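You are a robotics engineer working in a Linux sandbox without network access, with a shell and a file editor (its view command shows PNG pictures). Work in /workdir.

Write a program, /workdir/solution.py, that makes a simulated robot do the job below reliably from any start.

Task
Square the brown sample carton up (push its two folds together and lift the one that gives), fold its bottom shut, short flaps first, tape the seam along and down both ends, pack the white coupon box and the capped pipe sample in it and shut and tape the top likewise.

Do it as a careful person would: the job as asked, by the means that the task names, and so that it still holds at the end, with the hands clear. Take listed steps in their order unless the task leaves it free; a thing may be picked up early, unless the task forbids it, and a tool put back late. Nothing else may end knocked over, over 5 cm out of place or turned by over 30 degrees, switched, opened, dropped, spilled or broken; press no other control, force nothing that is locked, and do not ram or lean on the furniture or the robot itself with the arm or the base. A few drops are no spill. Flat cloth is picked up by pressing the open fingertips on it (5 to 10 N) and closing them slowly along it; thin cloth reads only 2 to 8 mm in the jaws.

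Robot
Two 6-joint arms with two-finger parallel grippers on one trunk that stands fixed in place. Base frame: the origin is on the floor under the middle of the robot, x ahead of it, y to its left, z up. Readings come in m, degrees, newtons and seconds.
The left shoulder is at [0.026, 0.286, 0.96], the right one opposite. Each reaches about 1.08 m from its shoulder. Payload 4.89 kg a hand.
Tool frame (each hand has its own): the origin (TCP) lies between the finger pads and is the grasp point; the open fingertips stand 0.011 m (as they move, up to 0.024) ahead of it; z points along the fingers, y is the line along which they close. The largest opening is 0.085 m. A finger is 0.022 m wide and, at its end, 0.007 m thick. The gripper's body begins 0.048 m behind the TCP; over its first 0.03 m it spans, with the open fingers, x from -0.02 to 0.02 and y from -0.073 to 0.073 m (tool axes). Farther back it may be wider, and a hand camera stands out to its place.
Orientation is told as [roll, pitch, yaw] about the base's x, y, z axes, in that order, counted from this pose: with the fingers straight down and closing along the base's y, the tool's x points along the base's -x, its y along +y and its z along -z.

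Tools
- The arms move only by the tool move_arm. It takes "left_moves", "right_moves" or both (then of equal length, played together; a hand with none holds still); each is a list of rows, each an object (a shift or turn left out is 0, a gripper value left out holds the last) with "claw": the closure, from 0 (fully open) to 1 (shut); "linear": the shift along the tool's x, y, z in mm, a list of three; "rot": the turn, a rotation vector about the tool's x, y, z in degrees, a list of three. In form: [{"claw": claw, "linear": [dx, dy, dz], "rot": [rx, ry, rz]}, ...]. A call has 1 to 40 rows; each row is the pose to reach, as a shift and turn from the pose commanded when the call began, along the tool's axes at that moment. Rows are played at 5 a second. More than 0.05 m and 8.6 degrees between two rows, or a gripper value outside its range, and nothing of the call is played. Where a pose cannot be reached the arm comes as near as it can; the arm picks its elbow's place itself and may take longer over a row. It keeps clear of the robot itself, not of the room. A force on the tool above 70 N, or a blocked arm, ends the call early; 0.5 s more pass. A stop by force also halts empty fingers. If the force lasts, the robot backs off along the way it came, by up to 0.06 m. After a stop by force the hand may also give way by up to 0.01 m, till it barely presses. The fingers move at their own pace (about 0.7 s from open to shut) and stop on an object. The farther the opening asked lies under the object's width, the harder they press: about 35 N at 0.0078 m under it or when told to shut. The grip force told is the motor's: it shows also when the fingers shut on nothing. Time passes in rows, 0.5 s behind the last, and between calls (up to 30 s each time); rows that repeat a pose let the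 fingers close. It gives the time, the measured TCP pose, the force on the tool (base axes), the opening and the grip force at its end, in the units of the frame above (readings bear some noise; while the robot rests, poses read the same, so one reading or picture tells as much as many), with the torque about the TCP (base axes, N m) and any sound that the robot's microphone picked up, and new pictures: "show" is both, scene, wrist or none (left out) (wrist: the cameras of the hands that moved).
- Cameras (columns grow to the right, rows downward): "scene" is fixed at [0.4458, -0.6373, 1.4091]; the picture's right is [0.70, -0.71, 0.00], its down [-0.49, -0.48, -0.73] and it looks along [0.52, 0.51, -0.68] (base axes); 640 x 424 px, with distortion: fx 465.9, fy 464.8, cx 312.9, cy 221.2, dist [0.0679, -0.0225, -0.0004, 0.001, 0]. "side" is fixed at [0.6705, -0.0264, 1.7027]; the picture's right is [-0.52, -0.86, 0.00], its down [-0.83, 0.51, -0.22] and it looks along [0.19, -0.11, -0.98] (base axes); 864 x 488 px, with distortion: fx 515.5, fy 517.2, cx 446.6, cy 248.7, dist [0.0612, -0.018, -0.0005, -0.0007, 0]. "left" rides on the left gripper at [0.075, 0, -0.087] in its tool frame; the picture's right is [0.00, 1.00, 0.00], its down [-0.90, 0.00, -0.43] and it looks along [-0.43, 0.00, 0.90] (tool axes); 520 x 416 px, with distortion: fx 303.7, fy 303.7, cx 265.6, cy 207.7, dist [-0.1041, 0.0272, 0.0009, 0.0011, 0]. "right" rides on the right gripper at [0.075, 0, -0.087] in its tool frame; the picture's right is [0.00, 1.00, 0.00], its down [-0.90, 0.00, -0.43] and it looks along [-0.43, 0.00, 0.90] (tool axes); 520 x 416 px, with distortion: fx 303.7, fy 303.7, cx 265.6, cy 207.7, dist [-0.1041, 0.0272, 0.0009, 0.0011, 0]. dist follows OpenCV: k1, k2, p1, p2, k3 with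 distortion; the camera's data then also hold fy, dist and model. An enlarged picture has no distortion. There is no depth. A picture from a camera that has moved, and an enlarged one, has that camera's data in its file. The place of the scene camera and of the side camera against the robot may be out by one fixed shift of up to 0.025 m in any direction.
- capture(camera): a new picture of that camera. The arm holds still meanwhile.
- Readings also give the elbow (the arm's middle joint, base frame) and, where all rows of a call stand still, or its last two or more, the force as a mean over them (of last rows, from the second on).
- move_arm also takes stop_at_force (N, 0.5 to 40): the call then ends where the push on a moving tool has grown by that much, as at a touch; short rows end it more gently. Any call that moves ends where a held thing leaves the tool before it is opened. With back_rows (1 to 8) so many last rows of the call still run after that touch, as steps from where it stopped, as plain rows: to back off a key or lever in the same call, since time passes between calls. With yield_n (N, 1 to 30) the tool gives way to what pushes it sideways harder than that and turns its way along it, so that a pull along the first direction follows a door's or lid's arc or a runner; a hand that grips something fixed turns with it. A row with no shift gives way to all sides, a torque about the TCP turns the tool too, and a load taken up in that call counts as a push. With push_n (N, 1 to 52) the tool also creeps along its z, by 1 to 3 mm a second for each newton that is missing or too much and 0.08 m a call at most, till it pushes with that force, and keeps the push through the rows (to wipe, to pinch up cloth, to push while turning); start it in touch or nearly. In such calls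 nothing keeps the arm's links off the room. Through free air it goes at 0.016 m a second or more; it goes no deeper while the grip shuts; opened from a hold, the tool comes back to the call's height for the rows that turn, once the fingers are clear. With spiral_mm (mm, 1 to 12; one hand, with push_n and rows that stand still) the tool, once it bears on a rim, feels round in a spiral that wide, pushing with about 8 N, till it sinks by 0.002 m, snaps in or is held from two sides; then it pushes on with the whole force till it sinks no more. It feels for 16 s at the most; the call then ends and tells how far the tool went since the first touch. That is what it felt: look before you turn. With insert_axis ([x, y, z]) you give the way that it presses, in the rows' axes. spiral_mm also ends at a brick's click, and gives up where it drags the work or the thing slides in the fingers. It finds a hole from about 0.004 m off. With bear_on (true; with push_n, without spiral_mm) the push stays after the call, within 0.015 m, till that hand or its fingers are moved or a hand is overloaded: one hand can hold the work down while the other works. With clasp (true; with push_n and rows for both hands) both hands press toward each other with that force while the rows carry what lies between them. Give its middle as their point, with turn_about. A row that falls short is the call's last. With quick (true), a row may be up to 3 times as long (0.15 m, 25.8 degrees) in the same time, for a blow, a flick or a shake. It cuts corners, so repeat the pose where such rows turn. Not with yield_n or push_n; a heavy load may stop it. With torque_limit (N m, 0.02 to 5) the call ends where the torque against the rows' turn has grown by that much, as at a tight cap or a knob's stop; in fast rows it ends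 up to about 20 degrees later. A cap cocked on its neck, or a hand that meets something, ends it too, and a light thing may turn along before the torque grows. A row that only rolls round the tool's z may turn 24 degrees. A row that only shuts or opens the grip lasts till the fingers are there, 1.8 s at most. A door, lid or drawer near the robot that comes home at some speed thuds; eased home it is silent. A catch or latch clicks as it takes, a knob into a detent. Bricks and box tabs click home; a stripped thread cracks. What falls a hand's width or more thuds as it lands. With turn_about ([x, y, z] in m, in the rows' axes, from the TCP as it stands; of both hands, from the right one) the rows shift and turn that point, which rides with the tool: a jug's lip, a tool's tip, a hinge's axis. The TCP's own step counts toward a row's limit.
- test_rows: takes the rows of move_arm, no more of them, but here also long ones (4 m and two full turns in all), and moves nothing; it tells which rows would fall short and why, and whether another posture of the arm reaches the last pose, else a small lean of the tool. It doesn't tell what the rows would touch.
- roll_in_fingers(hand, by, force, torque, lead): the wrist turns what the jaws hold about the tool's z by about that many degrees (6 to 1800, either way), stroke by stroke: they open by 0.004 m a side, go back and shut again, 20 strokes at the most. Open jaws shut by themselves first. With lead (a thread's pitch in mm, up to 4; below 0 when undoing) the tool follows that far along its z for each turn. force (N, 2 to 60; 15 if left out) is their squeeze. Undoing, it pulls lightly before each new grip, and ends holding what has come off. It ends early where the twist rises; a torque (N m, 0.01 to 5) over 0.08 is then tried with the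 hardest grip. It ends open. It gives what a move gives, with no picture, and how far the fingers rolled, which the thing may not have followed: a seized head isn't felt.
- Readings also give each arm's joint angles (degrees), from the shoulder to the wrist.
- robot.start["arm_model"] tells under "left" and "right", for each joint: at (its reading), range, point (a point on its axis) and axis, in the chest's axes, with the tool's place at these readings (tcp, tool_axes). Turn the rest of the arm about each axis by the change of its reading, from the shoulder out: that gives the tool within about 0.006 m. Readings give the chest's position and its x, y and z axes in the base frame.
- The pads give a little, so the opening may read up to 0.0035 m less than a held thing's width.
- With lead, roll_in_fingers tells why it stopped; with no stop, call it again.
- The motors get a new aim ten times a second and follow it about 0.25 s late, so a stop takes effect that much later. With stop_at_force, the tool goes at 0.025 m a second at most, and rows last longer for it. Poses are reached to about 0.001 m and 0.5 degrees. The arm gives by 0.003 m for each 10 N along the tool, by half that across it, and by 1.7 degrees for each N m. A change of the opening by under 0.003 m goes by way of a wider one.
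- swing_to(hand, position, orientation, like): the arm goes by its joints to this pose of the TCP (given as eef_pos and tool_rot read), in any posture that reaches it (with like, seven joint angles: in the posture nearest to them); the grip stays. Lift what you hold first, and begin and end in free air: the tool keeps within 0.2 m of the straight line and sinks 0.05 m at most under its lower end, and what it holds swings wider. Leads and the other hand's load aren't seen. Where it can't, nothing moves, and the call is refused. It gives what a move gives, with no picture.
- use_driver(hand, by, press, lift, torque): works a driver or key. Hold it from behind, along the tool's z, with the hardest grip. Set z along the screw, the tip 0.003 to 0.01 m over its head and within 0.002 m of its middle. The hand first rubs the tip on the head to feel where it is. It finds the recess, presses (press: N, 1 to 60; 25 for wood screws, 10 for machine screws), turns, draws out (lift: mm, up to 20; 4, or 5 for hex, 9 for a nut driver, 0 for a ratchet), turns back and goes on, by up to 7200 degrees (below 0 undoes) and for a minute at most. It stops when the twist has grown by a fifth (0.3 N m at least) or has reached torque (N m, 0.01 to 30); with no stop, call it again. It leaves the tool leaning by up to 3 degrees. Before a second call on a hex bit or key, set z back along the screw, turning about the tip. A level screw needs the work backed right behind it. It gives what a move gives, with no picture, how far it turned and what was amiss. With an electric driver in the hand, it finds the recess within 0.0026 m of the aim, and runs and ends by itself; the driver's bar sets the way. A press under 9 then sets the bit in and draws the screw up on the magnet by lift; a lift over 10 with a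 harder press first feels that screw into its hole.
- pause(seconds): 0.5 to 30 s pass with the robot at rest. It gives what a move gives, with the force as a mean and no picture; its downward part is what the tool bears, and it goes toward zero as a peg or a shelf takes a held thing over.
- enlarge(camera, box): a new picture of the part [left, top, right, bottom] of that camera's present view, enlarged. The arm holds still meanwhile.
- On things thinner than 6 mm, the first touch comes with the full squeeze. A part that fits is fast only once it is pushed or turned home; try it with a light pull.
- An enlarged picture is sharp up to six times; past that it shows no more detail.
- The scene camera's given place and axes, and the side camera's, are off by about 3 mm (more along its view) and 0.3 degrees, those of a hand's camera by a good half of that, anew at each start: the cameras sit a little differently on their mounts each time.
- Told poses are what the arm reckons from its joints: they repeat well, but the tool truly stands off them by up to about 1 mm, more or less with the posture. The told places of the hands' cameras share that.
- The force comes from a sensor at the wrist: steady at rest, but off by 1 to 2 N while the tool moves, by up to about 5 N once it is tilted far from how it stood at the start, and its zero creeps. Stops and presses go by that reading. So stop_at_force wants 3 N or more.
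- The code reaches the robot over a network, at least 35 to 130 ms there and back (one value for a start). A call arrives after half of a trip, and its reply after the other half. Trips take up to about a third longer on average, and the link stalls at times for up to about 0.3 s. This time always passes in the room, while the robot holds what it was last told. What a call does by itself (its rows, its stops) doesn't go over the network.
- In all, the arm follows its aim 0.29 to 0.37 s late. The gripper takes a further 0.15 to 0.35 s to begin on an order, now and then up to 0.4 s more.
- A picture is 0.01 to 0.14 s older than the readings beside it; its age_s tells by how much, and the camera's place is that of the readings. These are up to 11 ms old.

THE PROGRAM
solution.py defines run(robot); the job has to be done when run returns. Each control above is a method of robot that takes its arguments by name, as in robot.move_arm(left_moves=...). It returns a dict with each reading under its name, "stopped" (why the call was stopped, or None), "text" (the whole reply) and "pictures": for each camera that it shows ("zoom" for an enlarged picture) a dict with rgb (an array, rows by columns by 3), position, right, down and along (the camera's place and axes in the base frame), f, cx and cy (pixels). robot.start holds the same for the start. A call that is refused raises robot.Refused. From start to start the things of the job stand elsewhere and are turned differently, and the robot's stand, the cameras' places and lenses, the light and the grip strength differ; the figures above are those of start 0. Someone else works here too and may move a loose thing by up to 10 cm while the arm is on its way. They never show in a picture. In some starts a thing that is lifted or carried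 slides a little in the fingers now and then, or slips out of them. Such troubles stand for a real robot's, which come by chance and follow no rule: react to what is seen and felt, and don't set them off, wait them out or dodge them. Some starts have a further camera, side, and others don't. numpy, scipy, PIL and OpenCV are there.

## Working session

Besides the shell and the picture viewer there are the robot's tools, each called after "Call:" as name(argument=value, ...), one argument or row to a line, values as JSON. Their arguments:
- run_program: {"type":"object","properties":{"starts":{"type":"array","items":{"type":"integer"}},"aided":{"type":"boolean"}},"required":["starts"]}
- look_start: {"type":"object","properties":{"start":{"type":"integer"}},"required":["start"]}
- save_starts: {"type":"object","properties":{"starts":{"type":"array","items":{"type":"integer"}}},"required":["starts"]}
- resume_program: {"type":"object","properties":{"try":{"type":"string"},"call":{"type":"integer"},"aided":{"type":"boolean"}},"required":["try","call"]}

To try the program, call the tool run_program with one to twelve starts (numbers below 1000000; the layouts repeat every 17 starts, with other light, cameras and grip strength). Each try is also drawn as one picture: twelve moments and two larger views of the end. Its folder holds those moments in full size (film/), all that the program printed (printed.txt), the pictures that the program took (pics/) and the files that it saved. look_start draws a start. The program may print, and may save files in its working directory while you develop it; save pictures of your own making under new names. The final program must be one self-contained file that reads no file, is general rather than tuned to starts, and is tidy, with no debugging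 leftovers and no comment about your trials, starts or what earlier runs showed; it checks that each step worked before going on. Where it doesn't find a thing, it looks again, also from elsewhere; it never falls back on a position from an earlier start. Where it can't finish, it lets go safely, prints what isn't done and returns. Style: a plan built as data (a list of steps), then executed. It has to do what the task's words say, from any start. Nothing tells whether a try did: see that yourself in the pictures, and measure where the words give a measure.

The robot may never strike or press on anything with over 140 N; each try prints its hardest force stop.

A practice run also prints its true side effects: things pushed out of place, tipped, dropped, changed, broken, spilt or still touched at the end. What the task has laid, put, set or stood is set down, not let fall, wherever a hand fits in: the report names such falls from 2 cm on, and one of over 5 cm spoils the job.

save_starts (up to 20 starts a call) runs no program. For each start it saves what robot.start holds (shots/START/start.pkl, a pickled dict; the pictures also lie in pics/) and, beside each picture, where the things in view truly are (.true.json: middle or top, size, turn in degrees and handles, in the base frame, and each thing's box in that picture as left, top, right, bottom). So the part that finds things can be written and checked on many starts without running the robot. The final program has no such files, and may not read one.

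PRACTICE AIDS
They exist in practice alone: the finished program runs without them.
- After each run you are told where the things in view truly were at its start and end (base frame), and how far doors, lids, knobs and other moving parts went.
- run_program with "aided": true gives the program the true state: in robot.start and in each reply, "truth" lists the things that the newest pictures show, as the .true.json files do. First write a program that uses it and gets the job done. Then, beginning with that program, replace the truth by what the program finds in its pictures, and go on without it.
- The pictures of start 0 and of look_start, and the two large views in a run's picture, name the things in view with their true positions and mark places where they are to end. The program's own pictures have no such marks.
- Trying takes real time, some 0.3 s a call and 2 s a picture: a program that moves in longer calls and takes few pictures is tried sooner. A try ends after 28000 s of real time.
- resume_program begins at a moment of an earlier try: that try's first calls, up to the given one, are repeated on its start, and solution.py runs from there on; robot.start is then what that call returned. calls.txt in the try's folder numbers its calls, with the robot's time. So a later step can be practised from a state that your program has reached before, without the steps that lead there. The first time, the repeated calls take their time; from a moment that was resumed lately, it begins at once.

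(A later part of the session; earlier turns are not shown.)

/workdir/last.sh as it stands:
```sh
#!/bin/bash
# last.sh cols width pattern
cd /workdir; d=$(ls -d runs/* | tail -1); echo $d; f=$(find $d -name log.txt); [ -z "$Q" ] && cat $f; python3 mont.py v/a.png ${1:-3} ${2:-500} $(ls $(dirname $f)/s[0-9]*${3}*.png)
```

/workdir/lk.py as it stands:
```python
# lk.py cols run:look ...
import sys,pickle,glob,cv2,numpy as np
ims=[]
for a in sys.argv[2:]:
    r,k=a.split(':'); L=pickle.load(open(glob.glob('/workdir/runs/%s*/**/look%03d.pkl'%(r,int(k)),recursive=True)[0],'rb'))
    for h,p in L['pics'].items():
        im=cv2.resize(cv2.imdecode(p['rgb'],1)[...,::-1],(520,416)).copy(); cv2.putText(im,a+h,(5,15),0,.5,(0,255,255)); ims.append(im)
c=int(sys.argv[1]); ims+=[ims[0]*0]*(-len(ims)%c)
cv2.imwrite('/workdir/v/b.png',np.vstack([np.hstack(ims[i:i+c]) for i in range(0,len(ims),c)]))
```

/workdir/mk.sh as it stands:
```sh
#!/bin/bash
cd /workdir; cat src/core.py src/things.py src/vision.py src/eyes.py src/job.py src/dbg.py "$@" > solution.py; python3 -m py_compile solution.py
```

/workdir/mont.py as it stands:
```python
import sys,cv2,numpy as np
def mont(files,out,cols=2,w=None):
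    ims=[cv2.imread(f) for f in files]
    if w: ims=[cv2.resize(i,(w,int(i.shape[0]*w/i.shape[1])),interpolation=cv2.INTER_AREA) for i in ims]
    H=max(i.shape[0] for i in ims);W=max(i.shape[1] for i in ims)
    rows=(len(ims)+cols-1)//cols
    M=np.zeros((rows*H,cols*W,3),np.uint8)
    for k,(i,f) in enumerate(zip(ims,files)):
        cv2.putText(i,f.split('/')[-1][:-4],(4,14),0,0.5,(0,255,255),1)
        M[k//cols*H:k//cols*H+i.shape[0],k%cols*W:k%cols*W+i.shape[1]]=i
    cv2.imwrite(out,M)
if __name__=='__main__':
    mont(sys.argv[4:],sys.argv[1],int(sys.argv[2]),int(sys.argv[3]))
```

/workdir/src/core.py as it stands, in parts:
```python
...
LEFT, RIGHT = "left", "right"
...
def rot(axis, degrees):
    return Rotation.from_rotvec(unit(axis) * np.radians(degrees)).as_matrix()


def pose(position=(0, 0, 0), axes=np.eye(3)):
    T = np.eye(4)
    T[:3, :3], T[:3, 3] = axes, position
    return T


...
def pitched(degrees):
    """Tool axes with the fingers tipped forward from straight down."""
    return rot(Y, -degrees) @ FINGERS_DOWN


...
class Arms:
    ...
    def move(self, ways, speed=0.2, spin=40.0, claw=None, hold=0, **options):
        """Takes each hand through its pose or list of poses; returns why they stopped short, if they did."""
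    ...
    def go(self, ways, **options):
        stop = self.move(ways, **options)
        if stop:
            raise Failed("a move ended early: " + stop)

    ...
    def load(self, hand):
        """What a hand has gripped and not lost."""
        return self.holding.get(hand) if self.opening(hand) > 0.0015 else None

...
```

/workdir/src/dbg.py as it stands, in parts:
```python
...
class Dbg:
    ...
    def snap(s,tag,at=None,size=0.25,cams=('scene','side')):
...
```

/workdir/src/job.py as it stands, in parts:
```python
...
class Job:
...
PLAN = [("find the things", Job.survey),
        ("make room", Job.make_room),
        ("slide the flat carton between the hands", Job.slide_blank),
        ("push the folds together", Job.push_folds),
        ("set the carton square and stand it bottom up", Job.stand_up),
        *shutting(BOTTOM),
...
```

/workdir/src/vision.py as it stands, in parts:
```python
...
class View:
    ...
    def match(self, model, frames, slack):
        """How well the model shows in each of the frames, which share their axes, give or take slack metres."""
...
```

View /workdir/runs/034_start2/film.png

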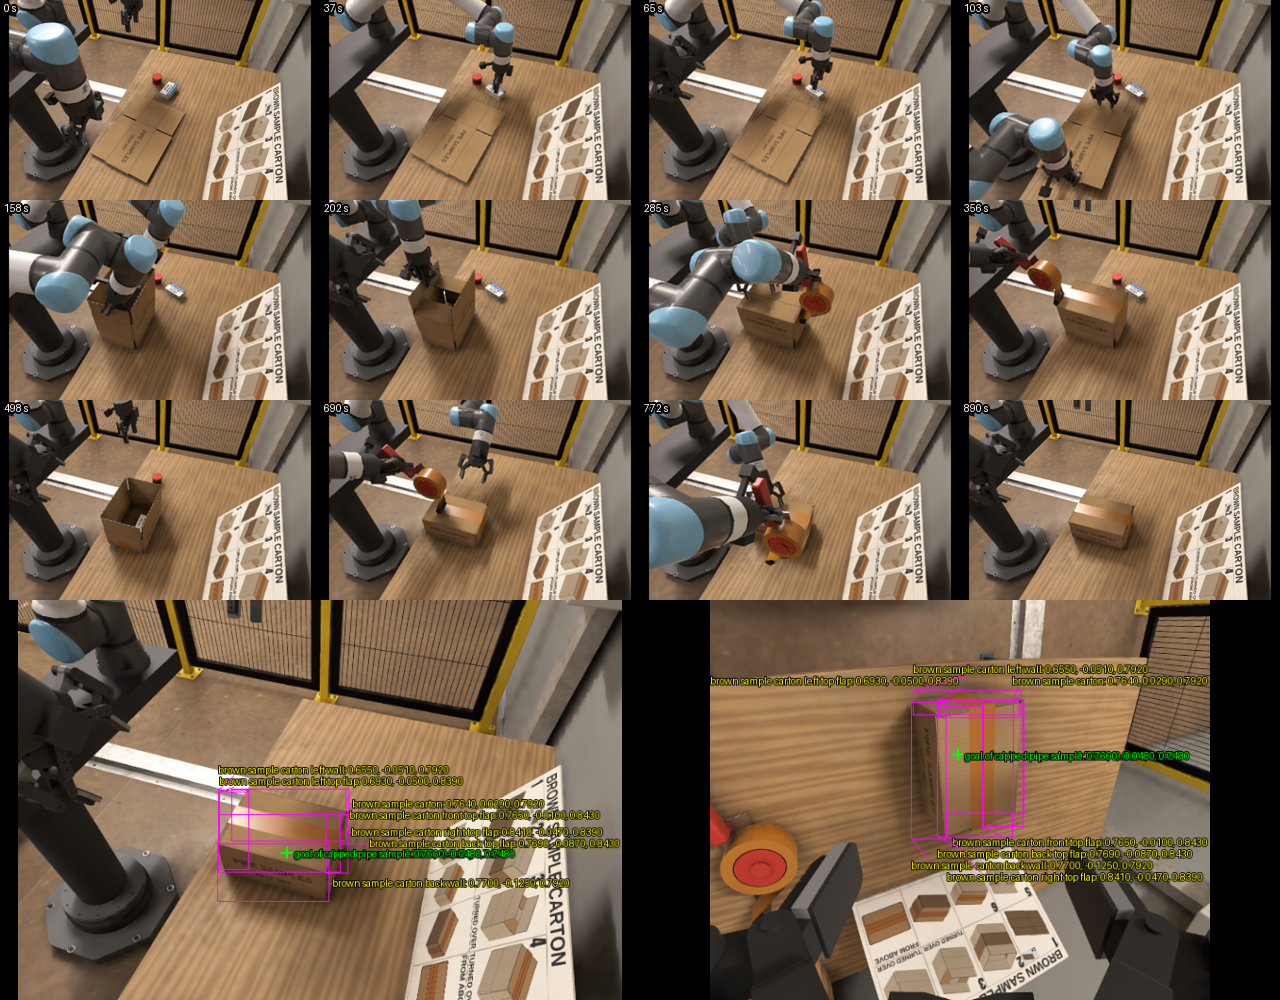

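```bash
cd /workdir && for s in 2 3 4 5 7 8 9; do echo -n "$s: "; grep "look.* carton" runs/034_start$s/log.txt | sed 's/.*err (array(\[//; s/\]).*//; s/ //g' | awk -F, '{printf "%d,%d ",$1,$2}'; echo; done; for s in 2 3 4 5 6 7 8 9; do echo -n "$s: "; grep "snap" runs/034_start$s/log.txt | sed 's/ L\[[^R]*R\[/R[/; s/ F.*//' | tr '\n' ' '; echo; done; python3 - <<'E'
import pickle,glob
for s in (6,9):
    for f in sorted(glob.glob('runs/034_start%d/look*.pkl'%s))[-5:]:
        L=pickle.load(open(f,'rb')); print(f[-12:],L.get('kind'),L['truth'].get('red tape gun'))
E
```

```text
2: 2,-2 1,-3 1,-2 1,-3 -2,-3 -4,-2 1,1 1,-2 0,0 0,-2 1,-2 -3,-1 1,-3 0,0 0,0 0,0 0,-1 2,0 4,-1 2,-2 1,19 
3: 0,0 0,1 0,0 0,-1 0,0 0,1 0,0 -2,1 -1,1 -2,0 -1,0 -1,0 0,1 0,0 0,0 0,0 0,-1 -1,0 2,23 
4: 1,-2 1,-2 0,-2 -1,-1 0,-1 0,-3 -1,0 0,0 0,-1 -1,-2 2,-2 0,-1 0,-1 1,-2 0,-1 0,-1 0,-1 3,21 
5: 0,-2 0,-3 0,-3 0,-2 -1,0 -2,-4 -2,0 -3,-1 -2,-2 -2,-2 0,-3 0,1 0,0 1,1 0,0 0,-4 0,-2 4,-27 
7: 0,0 0,0 0,0 0,1 1,-2 0,0 -1,2 1,3 0,1 -1,1 0,1 0,3 0,2 0,3 1,0 1,2 -2,0 6,-24 
8: -2,-2 -1,-2 0,-2 -3,-2 0,1 -1,-2 -2,0 -1,-1 -3,-2 -2,-1 0,-2 -1,-1 0,-2 -1,-1 -1,-1 0,-3 -1,-1 0,20 
9: -1,-2 -1,-2 -1,-3 -1,-2 0,-2 0,-3 -1,-1 0,-2 1,21 -1,-1 -2,-3 -1,-2 0,-1 0,0 -1,0 0,-3 -1,-2 -1,-2 -1,-2 -2,-2 -1,-2 
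2: #161 R[499,-49,1035] #288 R[858,-52,1010] #324  R[464,-53,1120] #353 R[889,-46,1011] #387 R[499,-54,940] #390 R[532,-54,969] 
3: #188 R[497,-41,1044] #349 R[469,-71,941] #351 R[497,-70,965] #355  R[655,-263,1107] 
4: #147 R[503,-34,1040] #269 R[861,-47,1010] #303 R[473,-54,936] #306 R[506,-54,966] 
5: #142 R[503,-47,1040] #266 R[859,-57,1012] #301 R[472,-65,940] #303 R[501,-64,963] 
6: #167 R[497,-39,1039] 
7: #158 R[501,-48,1042] #317 R[472,-53,940] #320 R[505,-52,970] 
8: #151 R[496,-41,1041] #277 R[859,-54,1011] #308 R[472,-61,938] #311 R[505,-60,967] 
9: #158 R[498,-40,1044] 
/look037.pkl tape gun {'name': 'red tape gun', 'centre': [0.776, -0.607, 0.789], 'size': [0.307, 0.125, 0.058], 'yaw': -16.0, 'tilt': 90, 'foot_top_z': [0.676, 0.903], 'handles': [[0.687, -0.581, 0.772]]}
/look038.pkl tape gun {'name': 'red tape gun', 'centre': [0.776, -0.607, 0.789], 'size': [0.307, 0.125, 0.058], 'yaw': -16.0, 'tilt': 90, 'foot_top_z': [0.676, 0.903], 'handles': [[0.687, -0.581, 0.772]]}
/look039.pkl tape gun None
/look040.pkl tape gun {'name': 'red tape gun', 'centre': [0.776, -0.607, 0.789], 'size': [0.307, 0.125, 0.058], 'yaw': -16.0, 'tilt': 90, 'foot_top_z': [0.676, 0.903], 'handles': [[0.687, -0.581, 0.772]]}
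/look041.pkl carton {'name': 'red tape gun', 'centre': [0.776, -0.607, 0.789], 'size': [0.307, 0.125, 0.058], 'yaw': -16.0, 'tilt': 90, 'foot_top_z': [0.676, 0.903], 'handles': [[0.687, -0.581, 0.772]]}
/look055.pkl tape gun {'name': 'red tape gun', 'centre': [0.775, -0.583, 0.767], 'size': [0.307, 0.125, 0.058], 'yaw': 87.0, 'tilt': 176, 'foot_top_z': [0.727, 0.808], 'handles': [[0.752, -0.675, 0.761]]}
/look056.pkl tape gun {'name': 'red tape gun', 'centre': [0.775, -0.583, 0.767], 'size': [0.307, 0.125, 0.058], 'yaw': 87.0, 'tilt': 176, 'foot_top_z': [0.727, 0.808], 'handles': [[0.752, -0.675, 0.761]]}
/look057.pkl tape gun {'name': 'red tape gun', 'centre': [0.775, -0.583, 0.767], 'size': [0.307, 0.125, 0.058], 'yaw': 87.0, 'tilt': 176, 'foot_top_z': [0.727, 0.808], 'handles': [[0.752, -0.675, 0.761]]}
/look058.pkl tape gun {'name': 'red tape gun', 'centre': [0.775, -0.583, 0.767], 'size': [0.307, 0.125, 0.058], 'yaw': 87.0, 'tilt': 176, 'foot_top_z': [0.727, 0.808], 'handles': [[0.752, -0.675, 0.761]]}
/look059.pkl carton {'name': 'red tape gun', 'centre': [0.775, -0.583, 0.767], 'size': [0.307, 0.125, 0.058], 'yaw': 87.0, 'tilt': 176, 'foot_top_z': [0.727, 0.808], 'handles': [[0.752, -0.675, 0.761]]}
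```

```bash
cd /workdir; c(){ sed 's/; the commanded pose is now the measured one//; s/W=.*C\[/C[/; s/L\[[^R]*R\[/R[/' | cut -c1-150; }; sed -n '/^#343/,/^#357/p' runs/034_start3/log.txt | c; echo; sed -n '/^#263/,/^#272/p;/^#298/,/^#311/p' runs/034_start4/log.txt | c; cat > exp/close.py <<'E'
def run(robot):
    R=Dbg(robot); job=Job(R); a=job.arms; c=R.truth['inside']['top'] if 'inside' in R.truth and 'top' in R.truth['inside'] else [.737,-.05]
    a.go({RIGHT:pose([c[0]-.19,c[1],.83],pitched(45))},hold=2); R.snap('near',cams=('right',))
    a.go({RIGHT:pose([c[0]-.04,c[1],.99],pitched(-15))},hold=2); R.snap('top',cams=('right',))
    a.go({RIGHT:pose([.6,-.4,1.1],pitched(0))})
    a.move({LEFT:pose([c[0]+.15,c[1]+.08,.95],rot(Z,-150)@pitched(-10))},hold=2); R.snap('far',cams=('left',))
E
./mk.sh exp/debug.py exp/close.py
```

```text
#343  R[466,-72,983] F[-3.9,1.2,-1.2] o21.8 | heard: rip C[733,26,792] y2 t90
#344  R[467,-71,983] F[-4.3,0.8,-1.1] o21.8 C[733,26,792] y2 t90
#345  R[468,-72,983] F[-4.0,1.0,-1.3] o21.8 C[733,26,792] y2 t90
#346  R[468,-71,983] F[-5.1,0.6,-0.8] o21.8 C[733,26,792] y2 t90
#347  R[469,-71,969] F[-6.1,0.2,-0.7] o22.6 | heard: rip C[733,26,792] y2 t90
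#348  R[469,-72,956] F[-5.3,0.4,0.0] o22.6 C[733,26,792] y2 t90
#349  R[469,-71,941] F[-5.6,1.0,0.1] o22.6 | heard: rip, snap, rip C[733,26,792] y2 t90
#350  R[492,-70,960] F[-5.0,0.9,-1.7] o22.6 C[733,26,792] y2 t90
#351  R[497,-70,965] F[-4.3,0.8,-1.5] o22.6 | heard: snap, rip C[733,26,792] y2 t90
#352  R[454,-72,968] F[0.7,0.8,-1.7] o22.6 C[733,26,792] y2 t90
#353  L[752,-10,968] F[2.1,0.4,-2.3] o85.1 C[733,26,792] y2 t90
#354  L[634,150,1160] F[1.1,-0.1,-1.9] o85.1 C[733,26,792] y2 t90
#355  R[655,-263,1107] F[0.5,0.3,-1.3] o21.8 | heard: snap C[733,26,792] y2 t90
  look49 held [-9.5 -2.2  6.5 -0.2] cost 0.44 err [-5.7  5.5]
== 19 put the tape gun back after the top @356
#357  R[754,-701,856] F[0.9,1.6,-3.6] o21.8 C[733,26,792] y2 t90

#263  R[887,-46,1100] F[-0.8,1.7,-3.8] o22.0 C[737,33,792] y1 t90
  look42 held [-1.1  2.4  2.4  0.3] cost 0.44 err [-1.   2.1]
#265  R[882,-46,994] F[-0.1,1.6,-3.2] o22.0 C[737,33,792] y1 t90
#266  R[866,-46,994] F[2.5,2.7,-3.8] o22.0 C[737,33,792] y1 t90
#267  R[863,-47,994] F[4.2,2.1,-3.8] o22.0 | heard: rip C[737,33,792] y1 t90
#268  R[862,-47,994] F[5.1,2.0,-4.4] o22.0 C[737,33,792] y1 t90
#269  R[861,-47,1010] F[5.1,2.0,-5.3] o22.0 | heard: snap, rip C[737,33,792] y1 t90
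#270  R[860,-47,1025] F[6.0,2.0,-4.8] o22.0 C[737,33,792] y1 t90
#271  R[859,-47,1041] F[5.0,1.8,-5.1] o22.0 | heard: rip C[737,33,792] y1 t90
#272  R[858,-47,1041] F[5.7,1.8,-4.2] o22.0 C[737,33,792] y1 t90
#298  R[470,-54,978] F[-4.1,1.0,-4.0] o22.0 | heard: rip C[737,33,792] y1 t90
#299  R[471,-54,978] F[-4.1,1.3,-3.6] o22.0 C[737,33,792] y1 t90
#300  R[472,-54,978] F[-5.5,0.8,-3.9] o22.0 C[737,33,792] y1 t90
#301  R[472,-54,964] F[-5.1,1.9,-3.6] o22.0 | heard: rip C[737,33,792] y1 t90
#302  R[472,-54,949] F[-5.0,0.8,-4.1] o22.0 | heard: rip C[737,33,792] y1 t90
#303  R[473,-54,936] F[-7.1,1.3,-3.6] o22.4 | heard: snap, rip C[737,33,792] y1 t90
#304  R[494,-54,955] F[-3.9,1.4,-4.5] o22.4 C[737,33,792] y1 t90
#305  R[500,-54,960] F[-3.7,1.9,-5.3] o22.4 C[737,33,792] y1 t90
#306  R[506,-54,966] F[-4.6,1.8,-4.9] o22.4 | heard: snap C[737,33,792] y1 t90
#307  R[464,-54,963] F[0.6,1.9,-4.3] o22.4 C[737,33,792] y1 t90
#308  R[465,-55,963] F[0.8,1.2,-4.0] o22.4 C[737,33,792] y1 t90
#309  R[465,-55,963] F[0.7,1.9,-5.0] o22.0 C[737,33,792] y1 t90
#310  R[656,-251,1099] F[-0.3,1.9,-3.9] o22.0 C[737,33,792] y1 t90
  look43 held [-1.7  0.3  1.5  0.9] cost 0.56 err [-1.4 -1.9]
== 19 put the tape gun back after the top @311
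#312  R[784,-405,851] F[1.2,-0.3,-4.3] o22.0 C[737,33,792] y1 t90
  look44 held [-1.9  0.9  1.4  0.6] cost 0.32 err [-1.8 -3.1]
#314  R[784,-405,770] F[1.6,0.0,-3.4] o22.0 | stopped in row 24 (right hand): touch C[737,33,792] y1 t90
#315  R[784,-405,770] F[1.4,-0.5,-0.3] o59.6 C[737,33,792] y1 t90
#316  R[786,-405,890] F[0.9,-0.7,-0.9] o59.6 C[737,33,792] y1 t90
#317  R[675,-408,991] F[0.2,0.0,-0.5] o85.2 C[737,33,792] y1 t90
  look45 tape gun [  0.751   -0.401  -11.3563] [0.61] err (array([ 0., -3.]), -12.0) 1.8s
#319  R[675,-408,1041] F[0.1,-0.1,-0.1] o85.2 C[737,33,792] y1 t90
#320  R[639,-244,1162] F[-0.7,1.1,0.2] o85.2 C[737,33,792] y1 t90
  look46 carton [ 0.742  -0.0227  1.1085] [0.16] 90.0 (90.0, 90.0) (90.0, 90.0) err (array([ 3.5, 21.1,  0.3]), 1.0, 90) 3.8s
!! DONE
```

Call:
resume_program(
  try="034_start3",
  call=367,
  aided=true,
)

```text
start 3: the program ran to its end; ended at 817 s after 7 calls; force stops 0; side effects: none; picture: runs/035_start3/film.png
truly, at the start (base frame, m): brown sample carton middle [0.701, -0.291, 0.742], turned -73.0 degrees; white coupon box middle [0.844, -0.059, 0.756], turned 67.0 degrees; brown sample carton inside top [0.658, -0.304, 0.818], turned -73.0 degrees; capped pipe sample middle [0.651, -0.096, 0.762], turned -170.0 degrees; brown sample carton front bottom flap middle [0.616, -0.317, 0.742], turned to 0.0 degrees (shut 90.0, open 0.0); brown sample carton left bottom flap middle [0.609, -0.283, 0.748], turned to 0.0 degrees (shut 90.0, open 0.0); brown sample carton back bottom flap middle [0.66, -0.461, 0.751], turned to 0.0 degrees (shut 90.0, open 0.0); brown sample carton left wall middle [0.69, -0.258, 0.748], turned to 2.0 degrees (shut 90.0, open 0.0); brown sample carton back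 wall middle [0.745, -0.434, 0.751], turned to 178.0 degrees (shut 90.0, open 0.0); brown sample carton left top flap middle [0.771, -0.233, 0.748], turned to 0.0 degrees (shut 90.0, open 0.0); brown sample carton front top flap middle [0.785, -0.265, 0.742], turned to 0.0 degrees (shut 90.0, open 0.0); brown sample carton back top flap middle [0.83, -0.408, 0.751], turned to 0.0 degrees (shut 90.0, open 0.0)
truly, at the end (base frame, m): brown sample carton middle [0.733, 0.026, 0.792], turned 2.0 degrees; white coupon box middle [0.74, -0.091, 0.763], turned -177.0 degrees; brown sample carton inside top [0.736, -0.051, 0.748], turned 2.0 degrees; capped pipe sample middle [0.732, -0.014, 0.765], turned 36.0 degrees; brown sample carton right top flap middle [0.81, -0.05, 0.839], turned to 90.0 degrees (shut 90.0, open 0.0); brown sample carton right wall middle [0.848, -0.048, 0.792], turned to 89.2 degrees (shut 90.0, open 0.0); brown sample carton front top flap middle [0.735, -0.013, 0.843], turned to 90.3 degrees (shut 90.0, open 0.0); brown sample carton back top flap middle [0.739, -0.09, 0.843], turned to 90.1 degrees (shut 90.0, open 0.0); brown sample carton front bottom flap middle [0.735, -0.013, 0.742], turned to 90.0 degrees (shut 90.0, open 0.0); brown sample carton left top flap middle [0.663, -0.053, 0.839], turned to 90.0 degrees (shut 90.0, open 0.0); brown sample carton back wall middle [0.74, -0.128, 0.792], turned to 90.8 degrees (shut 90.0, open 0.0); brown sample carton back bottom flap middle [0.739, -0.09, 0.742], turned to 90.0 degrees (shut 90.0, open 0.0); brown sample carton left bottom flap middle [0.663, -0.053, 0.745], turned to 89.7 degrees (shut 90.0, open 0.0); brown sample carton left wall middle [0.625, -0.055, 0.792], turned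 to 89.2 degrees (shut 90.0, open 0.0); leaflet middle [1.135, -0.263, 0.873], turned -81.0 degrees
truly, parts that move: brown sample carton front bottom flap turns from 90 (shut) to 0 (open) degrees: 0 at the start, -0.4 to 90.3 on the way, 90 at the end; brown sample carton left bottom flap turns from 90 (shut) to 0 (open) degrees: 0 at the start, -3.1 to 161.9 on the way, 89.7 at the end; brown sample carton back bottom flap turns from 90 (shut) to 0 (open) degrees: 0 at the start, 0 to 90.3 on the way, 90 at the end; brown sample carton left wall turns from 90 (shut) to 0 (open) degrees: 2 at the start, 2 to 135 on the way, 89.2 at the end; brown sample carton back wall turns from 90 (shut) to 0 (open) degrees: 178 at the start, 45 to 178 on the way, 90.8 at the end; brown sample carton left top flap turns from 90 (shut) to 0 (open) degrees: 0 at the start, 0 to 159.3 on the way, 90 at the end; brown sample carton front top flap turns from 90 (shut) to 0 (open) degrees: 0 at the start, -0.5 to 90.3 on the way, 90.3 at the end; brown sample carton back top flap turns from 90 (shut) to 0 (open) degrees: 0 at the start, 0 to 90.3 on the way, 90.1 at the end
```

```bash
cd /workdir && Q=1 ./last.sh 3 600
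```

```text
runs/035_start3
```

View /workdir/v/a.png

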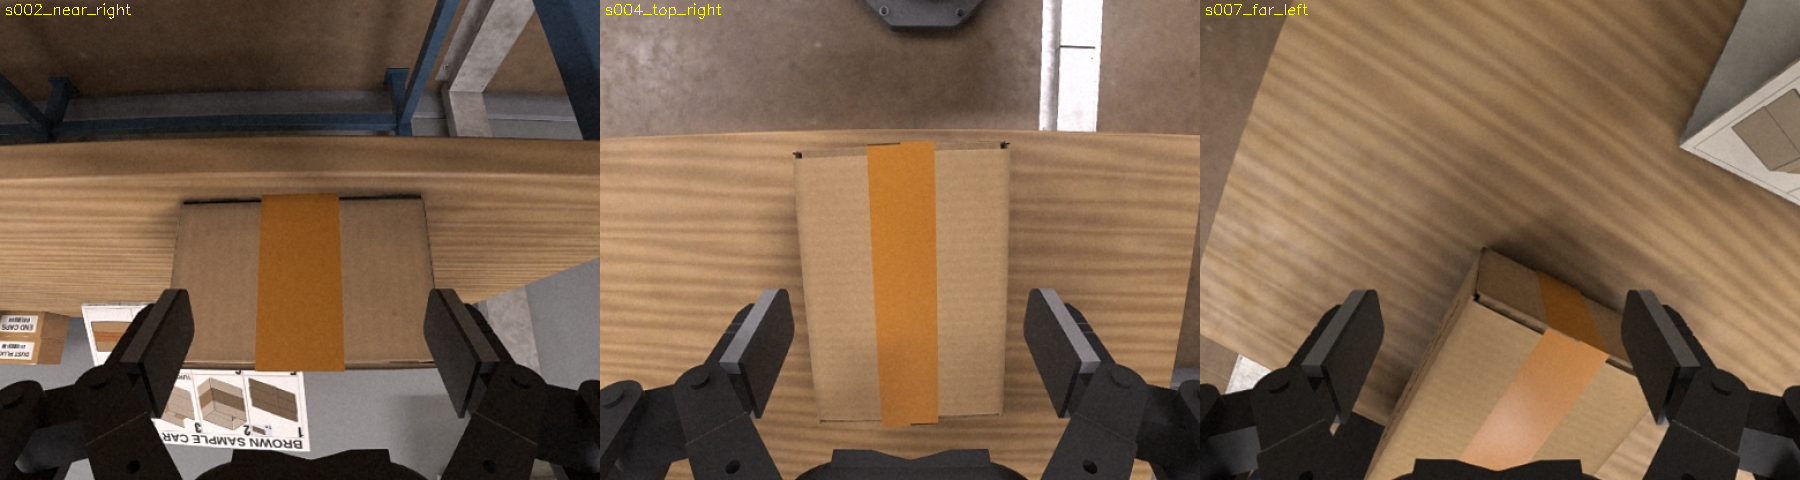

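```bash
cd /workdir
python3 - <<'E'
import re,glob,collections,numpy as np
D=collections.defaultdict(list)
for f in sorted(glob.glob('runs/034*/log.txt')):
    last={}
    for l in open(f):
        if l.startswith('=='): st=l[3:].split('@')[0]
        m=re.match(r'\s+look\d+ carton \[.*?\] \[(.*?)\]',l)
        if m: D[st].append(m[1].replace('0.','.').replace('  ',' ') if len(m[1].split())<4 else '%s|%.2f'%(m[1].split()[0],max(map(float,m[1].split()[1:]))))
        m=re.match(r'\s+look\d+ (\w+ \w+) \[(.*?)\] \[',l)
        if m:
            p=np.array(m[2].split(),float)
            if m[1] in last and np.hypot(*(p-last[m[1]])[:2])>.012 and (m[1]=='tape gun'): print(f[5:15],st,m[1],last[m[1]],p)
            last[m[1]]=p
for k,v in D.items(): print(k[:28],'; '.join(v))
E
for s in 2 3 4 5 6 7 8 9; do echo -n "$s: "; grep "look.* \(coupon\|pipe\)" runs/034_start$s/log.txt | sed 's/.*look[0-9]* \(.\)[a-z ]*\(\[[^]]*\]\|None\) \[\([^]]*\)\].*/\1\3/' | tr '\n' ' '; echo; done; python3 lk.py 4 034_start6:18 034_start6:27 034_start6:28 034_start9:46
```

```text
0 find the things  .35; .41; .39; .45; .41; .37; .44; .42
1 make room  .36; .36; .4
2 slide the flat carton betw .35; .38; .38; .38; .39; .41; .42; .39; .38; .37; .37; .35; .44; .4; .42; .41
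3 push the folds together  0.12|0.33; 0.16|0.33; 0.16|0.31; 0.12|0.37; 0.16|0.32; 0.16|0.33; 0.18|0.29; 0.17|0.32
4 set the carton square and  0.25|0.13; 0.29|0.13; 0.29|0.12; 0.28|0.12; 0.29|0.14; 0.28|0.14; 0.33|0.13; 0.3|0.13
5 fold the bottom's short fl .24 .21 .2 ; .29 .26 .25; .29 .24 .23; .27 .25 .23; .27 .26 .25; .26 .24 .21; .31 .28 .26; .3 .26 .25
6 turn the bottom seam towar .25 .09; .24 .07; .27 .07; .24 .07; .21 .08; .22 .08; .28 .09; .25 .07
7 fold the bottom's long fla .24 .12; .23 .15; .27 .14; .24 .13; .21 .1 ; .22 .13; .3 .15; .28 .16
9 put the tape gun back afte .14; .13; .14; .13; .12; .12; .11; .12; .12; .16; .16
10 tip the carton on its end .25 .09; .34 .09; .29 .09; .31 .09; .29 .08; .33 .1 ; .33 .08
11 tip the carton upright  .29 .09; .27 .1 ; .27 .09; .27 .1 ; .26 .08; .34 .1 ; .28 .07
12 turn the carton crosswise .24 .15; .26 .12; .23 .11; .23 .12; .26 .12; .28 .13; .25 .1 
13 pack the coupon box  .23; .24; .22; .23; .25; .25; .25
14 pack the pipe sample  .23; .21; .18; .21; .21; .23; .24
15 fold the top's short flap .22 .18 .14; .2 .18 .14; .22 .16 .13; .21 .17 .11; .19 .18 .13; .23 .19 .15; .25 .18 .14
16 turn the top seam toward  .23 .08; .27 .08; .28 .09; .26 .09; .22 .07; .3 .07; .28 .08
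17 fold the top's long flaps .26 .11; .25 .12; .28 .11; .27 .11; .24 .11; .32 .14; .29 .11
18 tape the top  .12; .29; .29; .29; .29
19 put the tape gun back aft .17; .14; .16; .16; .16; .16
8 tape the bottom  .22
2: c0.59 p0.75 c0.59 c0.57 c0.61 c0.59 c0.61 c0.52 p0.69 p0.64 p0.62 
3: c0.61 p0.73 c0.61 c0.52 c0.62 c0.08 c0.61 p0.65 p0.01 p0.74 c0.59 c0.61 c0.55 p0.69 p0.64 p0.64 
4: c0.55 p0.72 c0.57 c0.13 c0.57 c0.56 c0.57 c0.45 p0.68 p0.62 p0.6 
5: c0.56 p0.73 c0.58 c0.6 c0.56 c0.59 c0.46 p0.68 p0.62 p0.59 
6: c0.63 p0.74 c0.63 c0.21 c0.6 
7: c0.57 p0.75 p0.65 p0.67 c0.61 c0.08 c0.59 c0.58 c0.6 c0.49 p0.69 p0.65 p0.65 
8: c0.61 p0.73 c0.62 c0.63 p0.66 p0.68 c0.59 c0.63 c0.51 p0.71 p0.67 p0.67 
9: c0.56 p0.73 p0.64 p0.66 c0.59 c0.21 c0.57 c0.59 c0.58 c0.5 p0.69 p0.64 p0.63 
```

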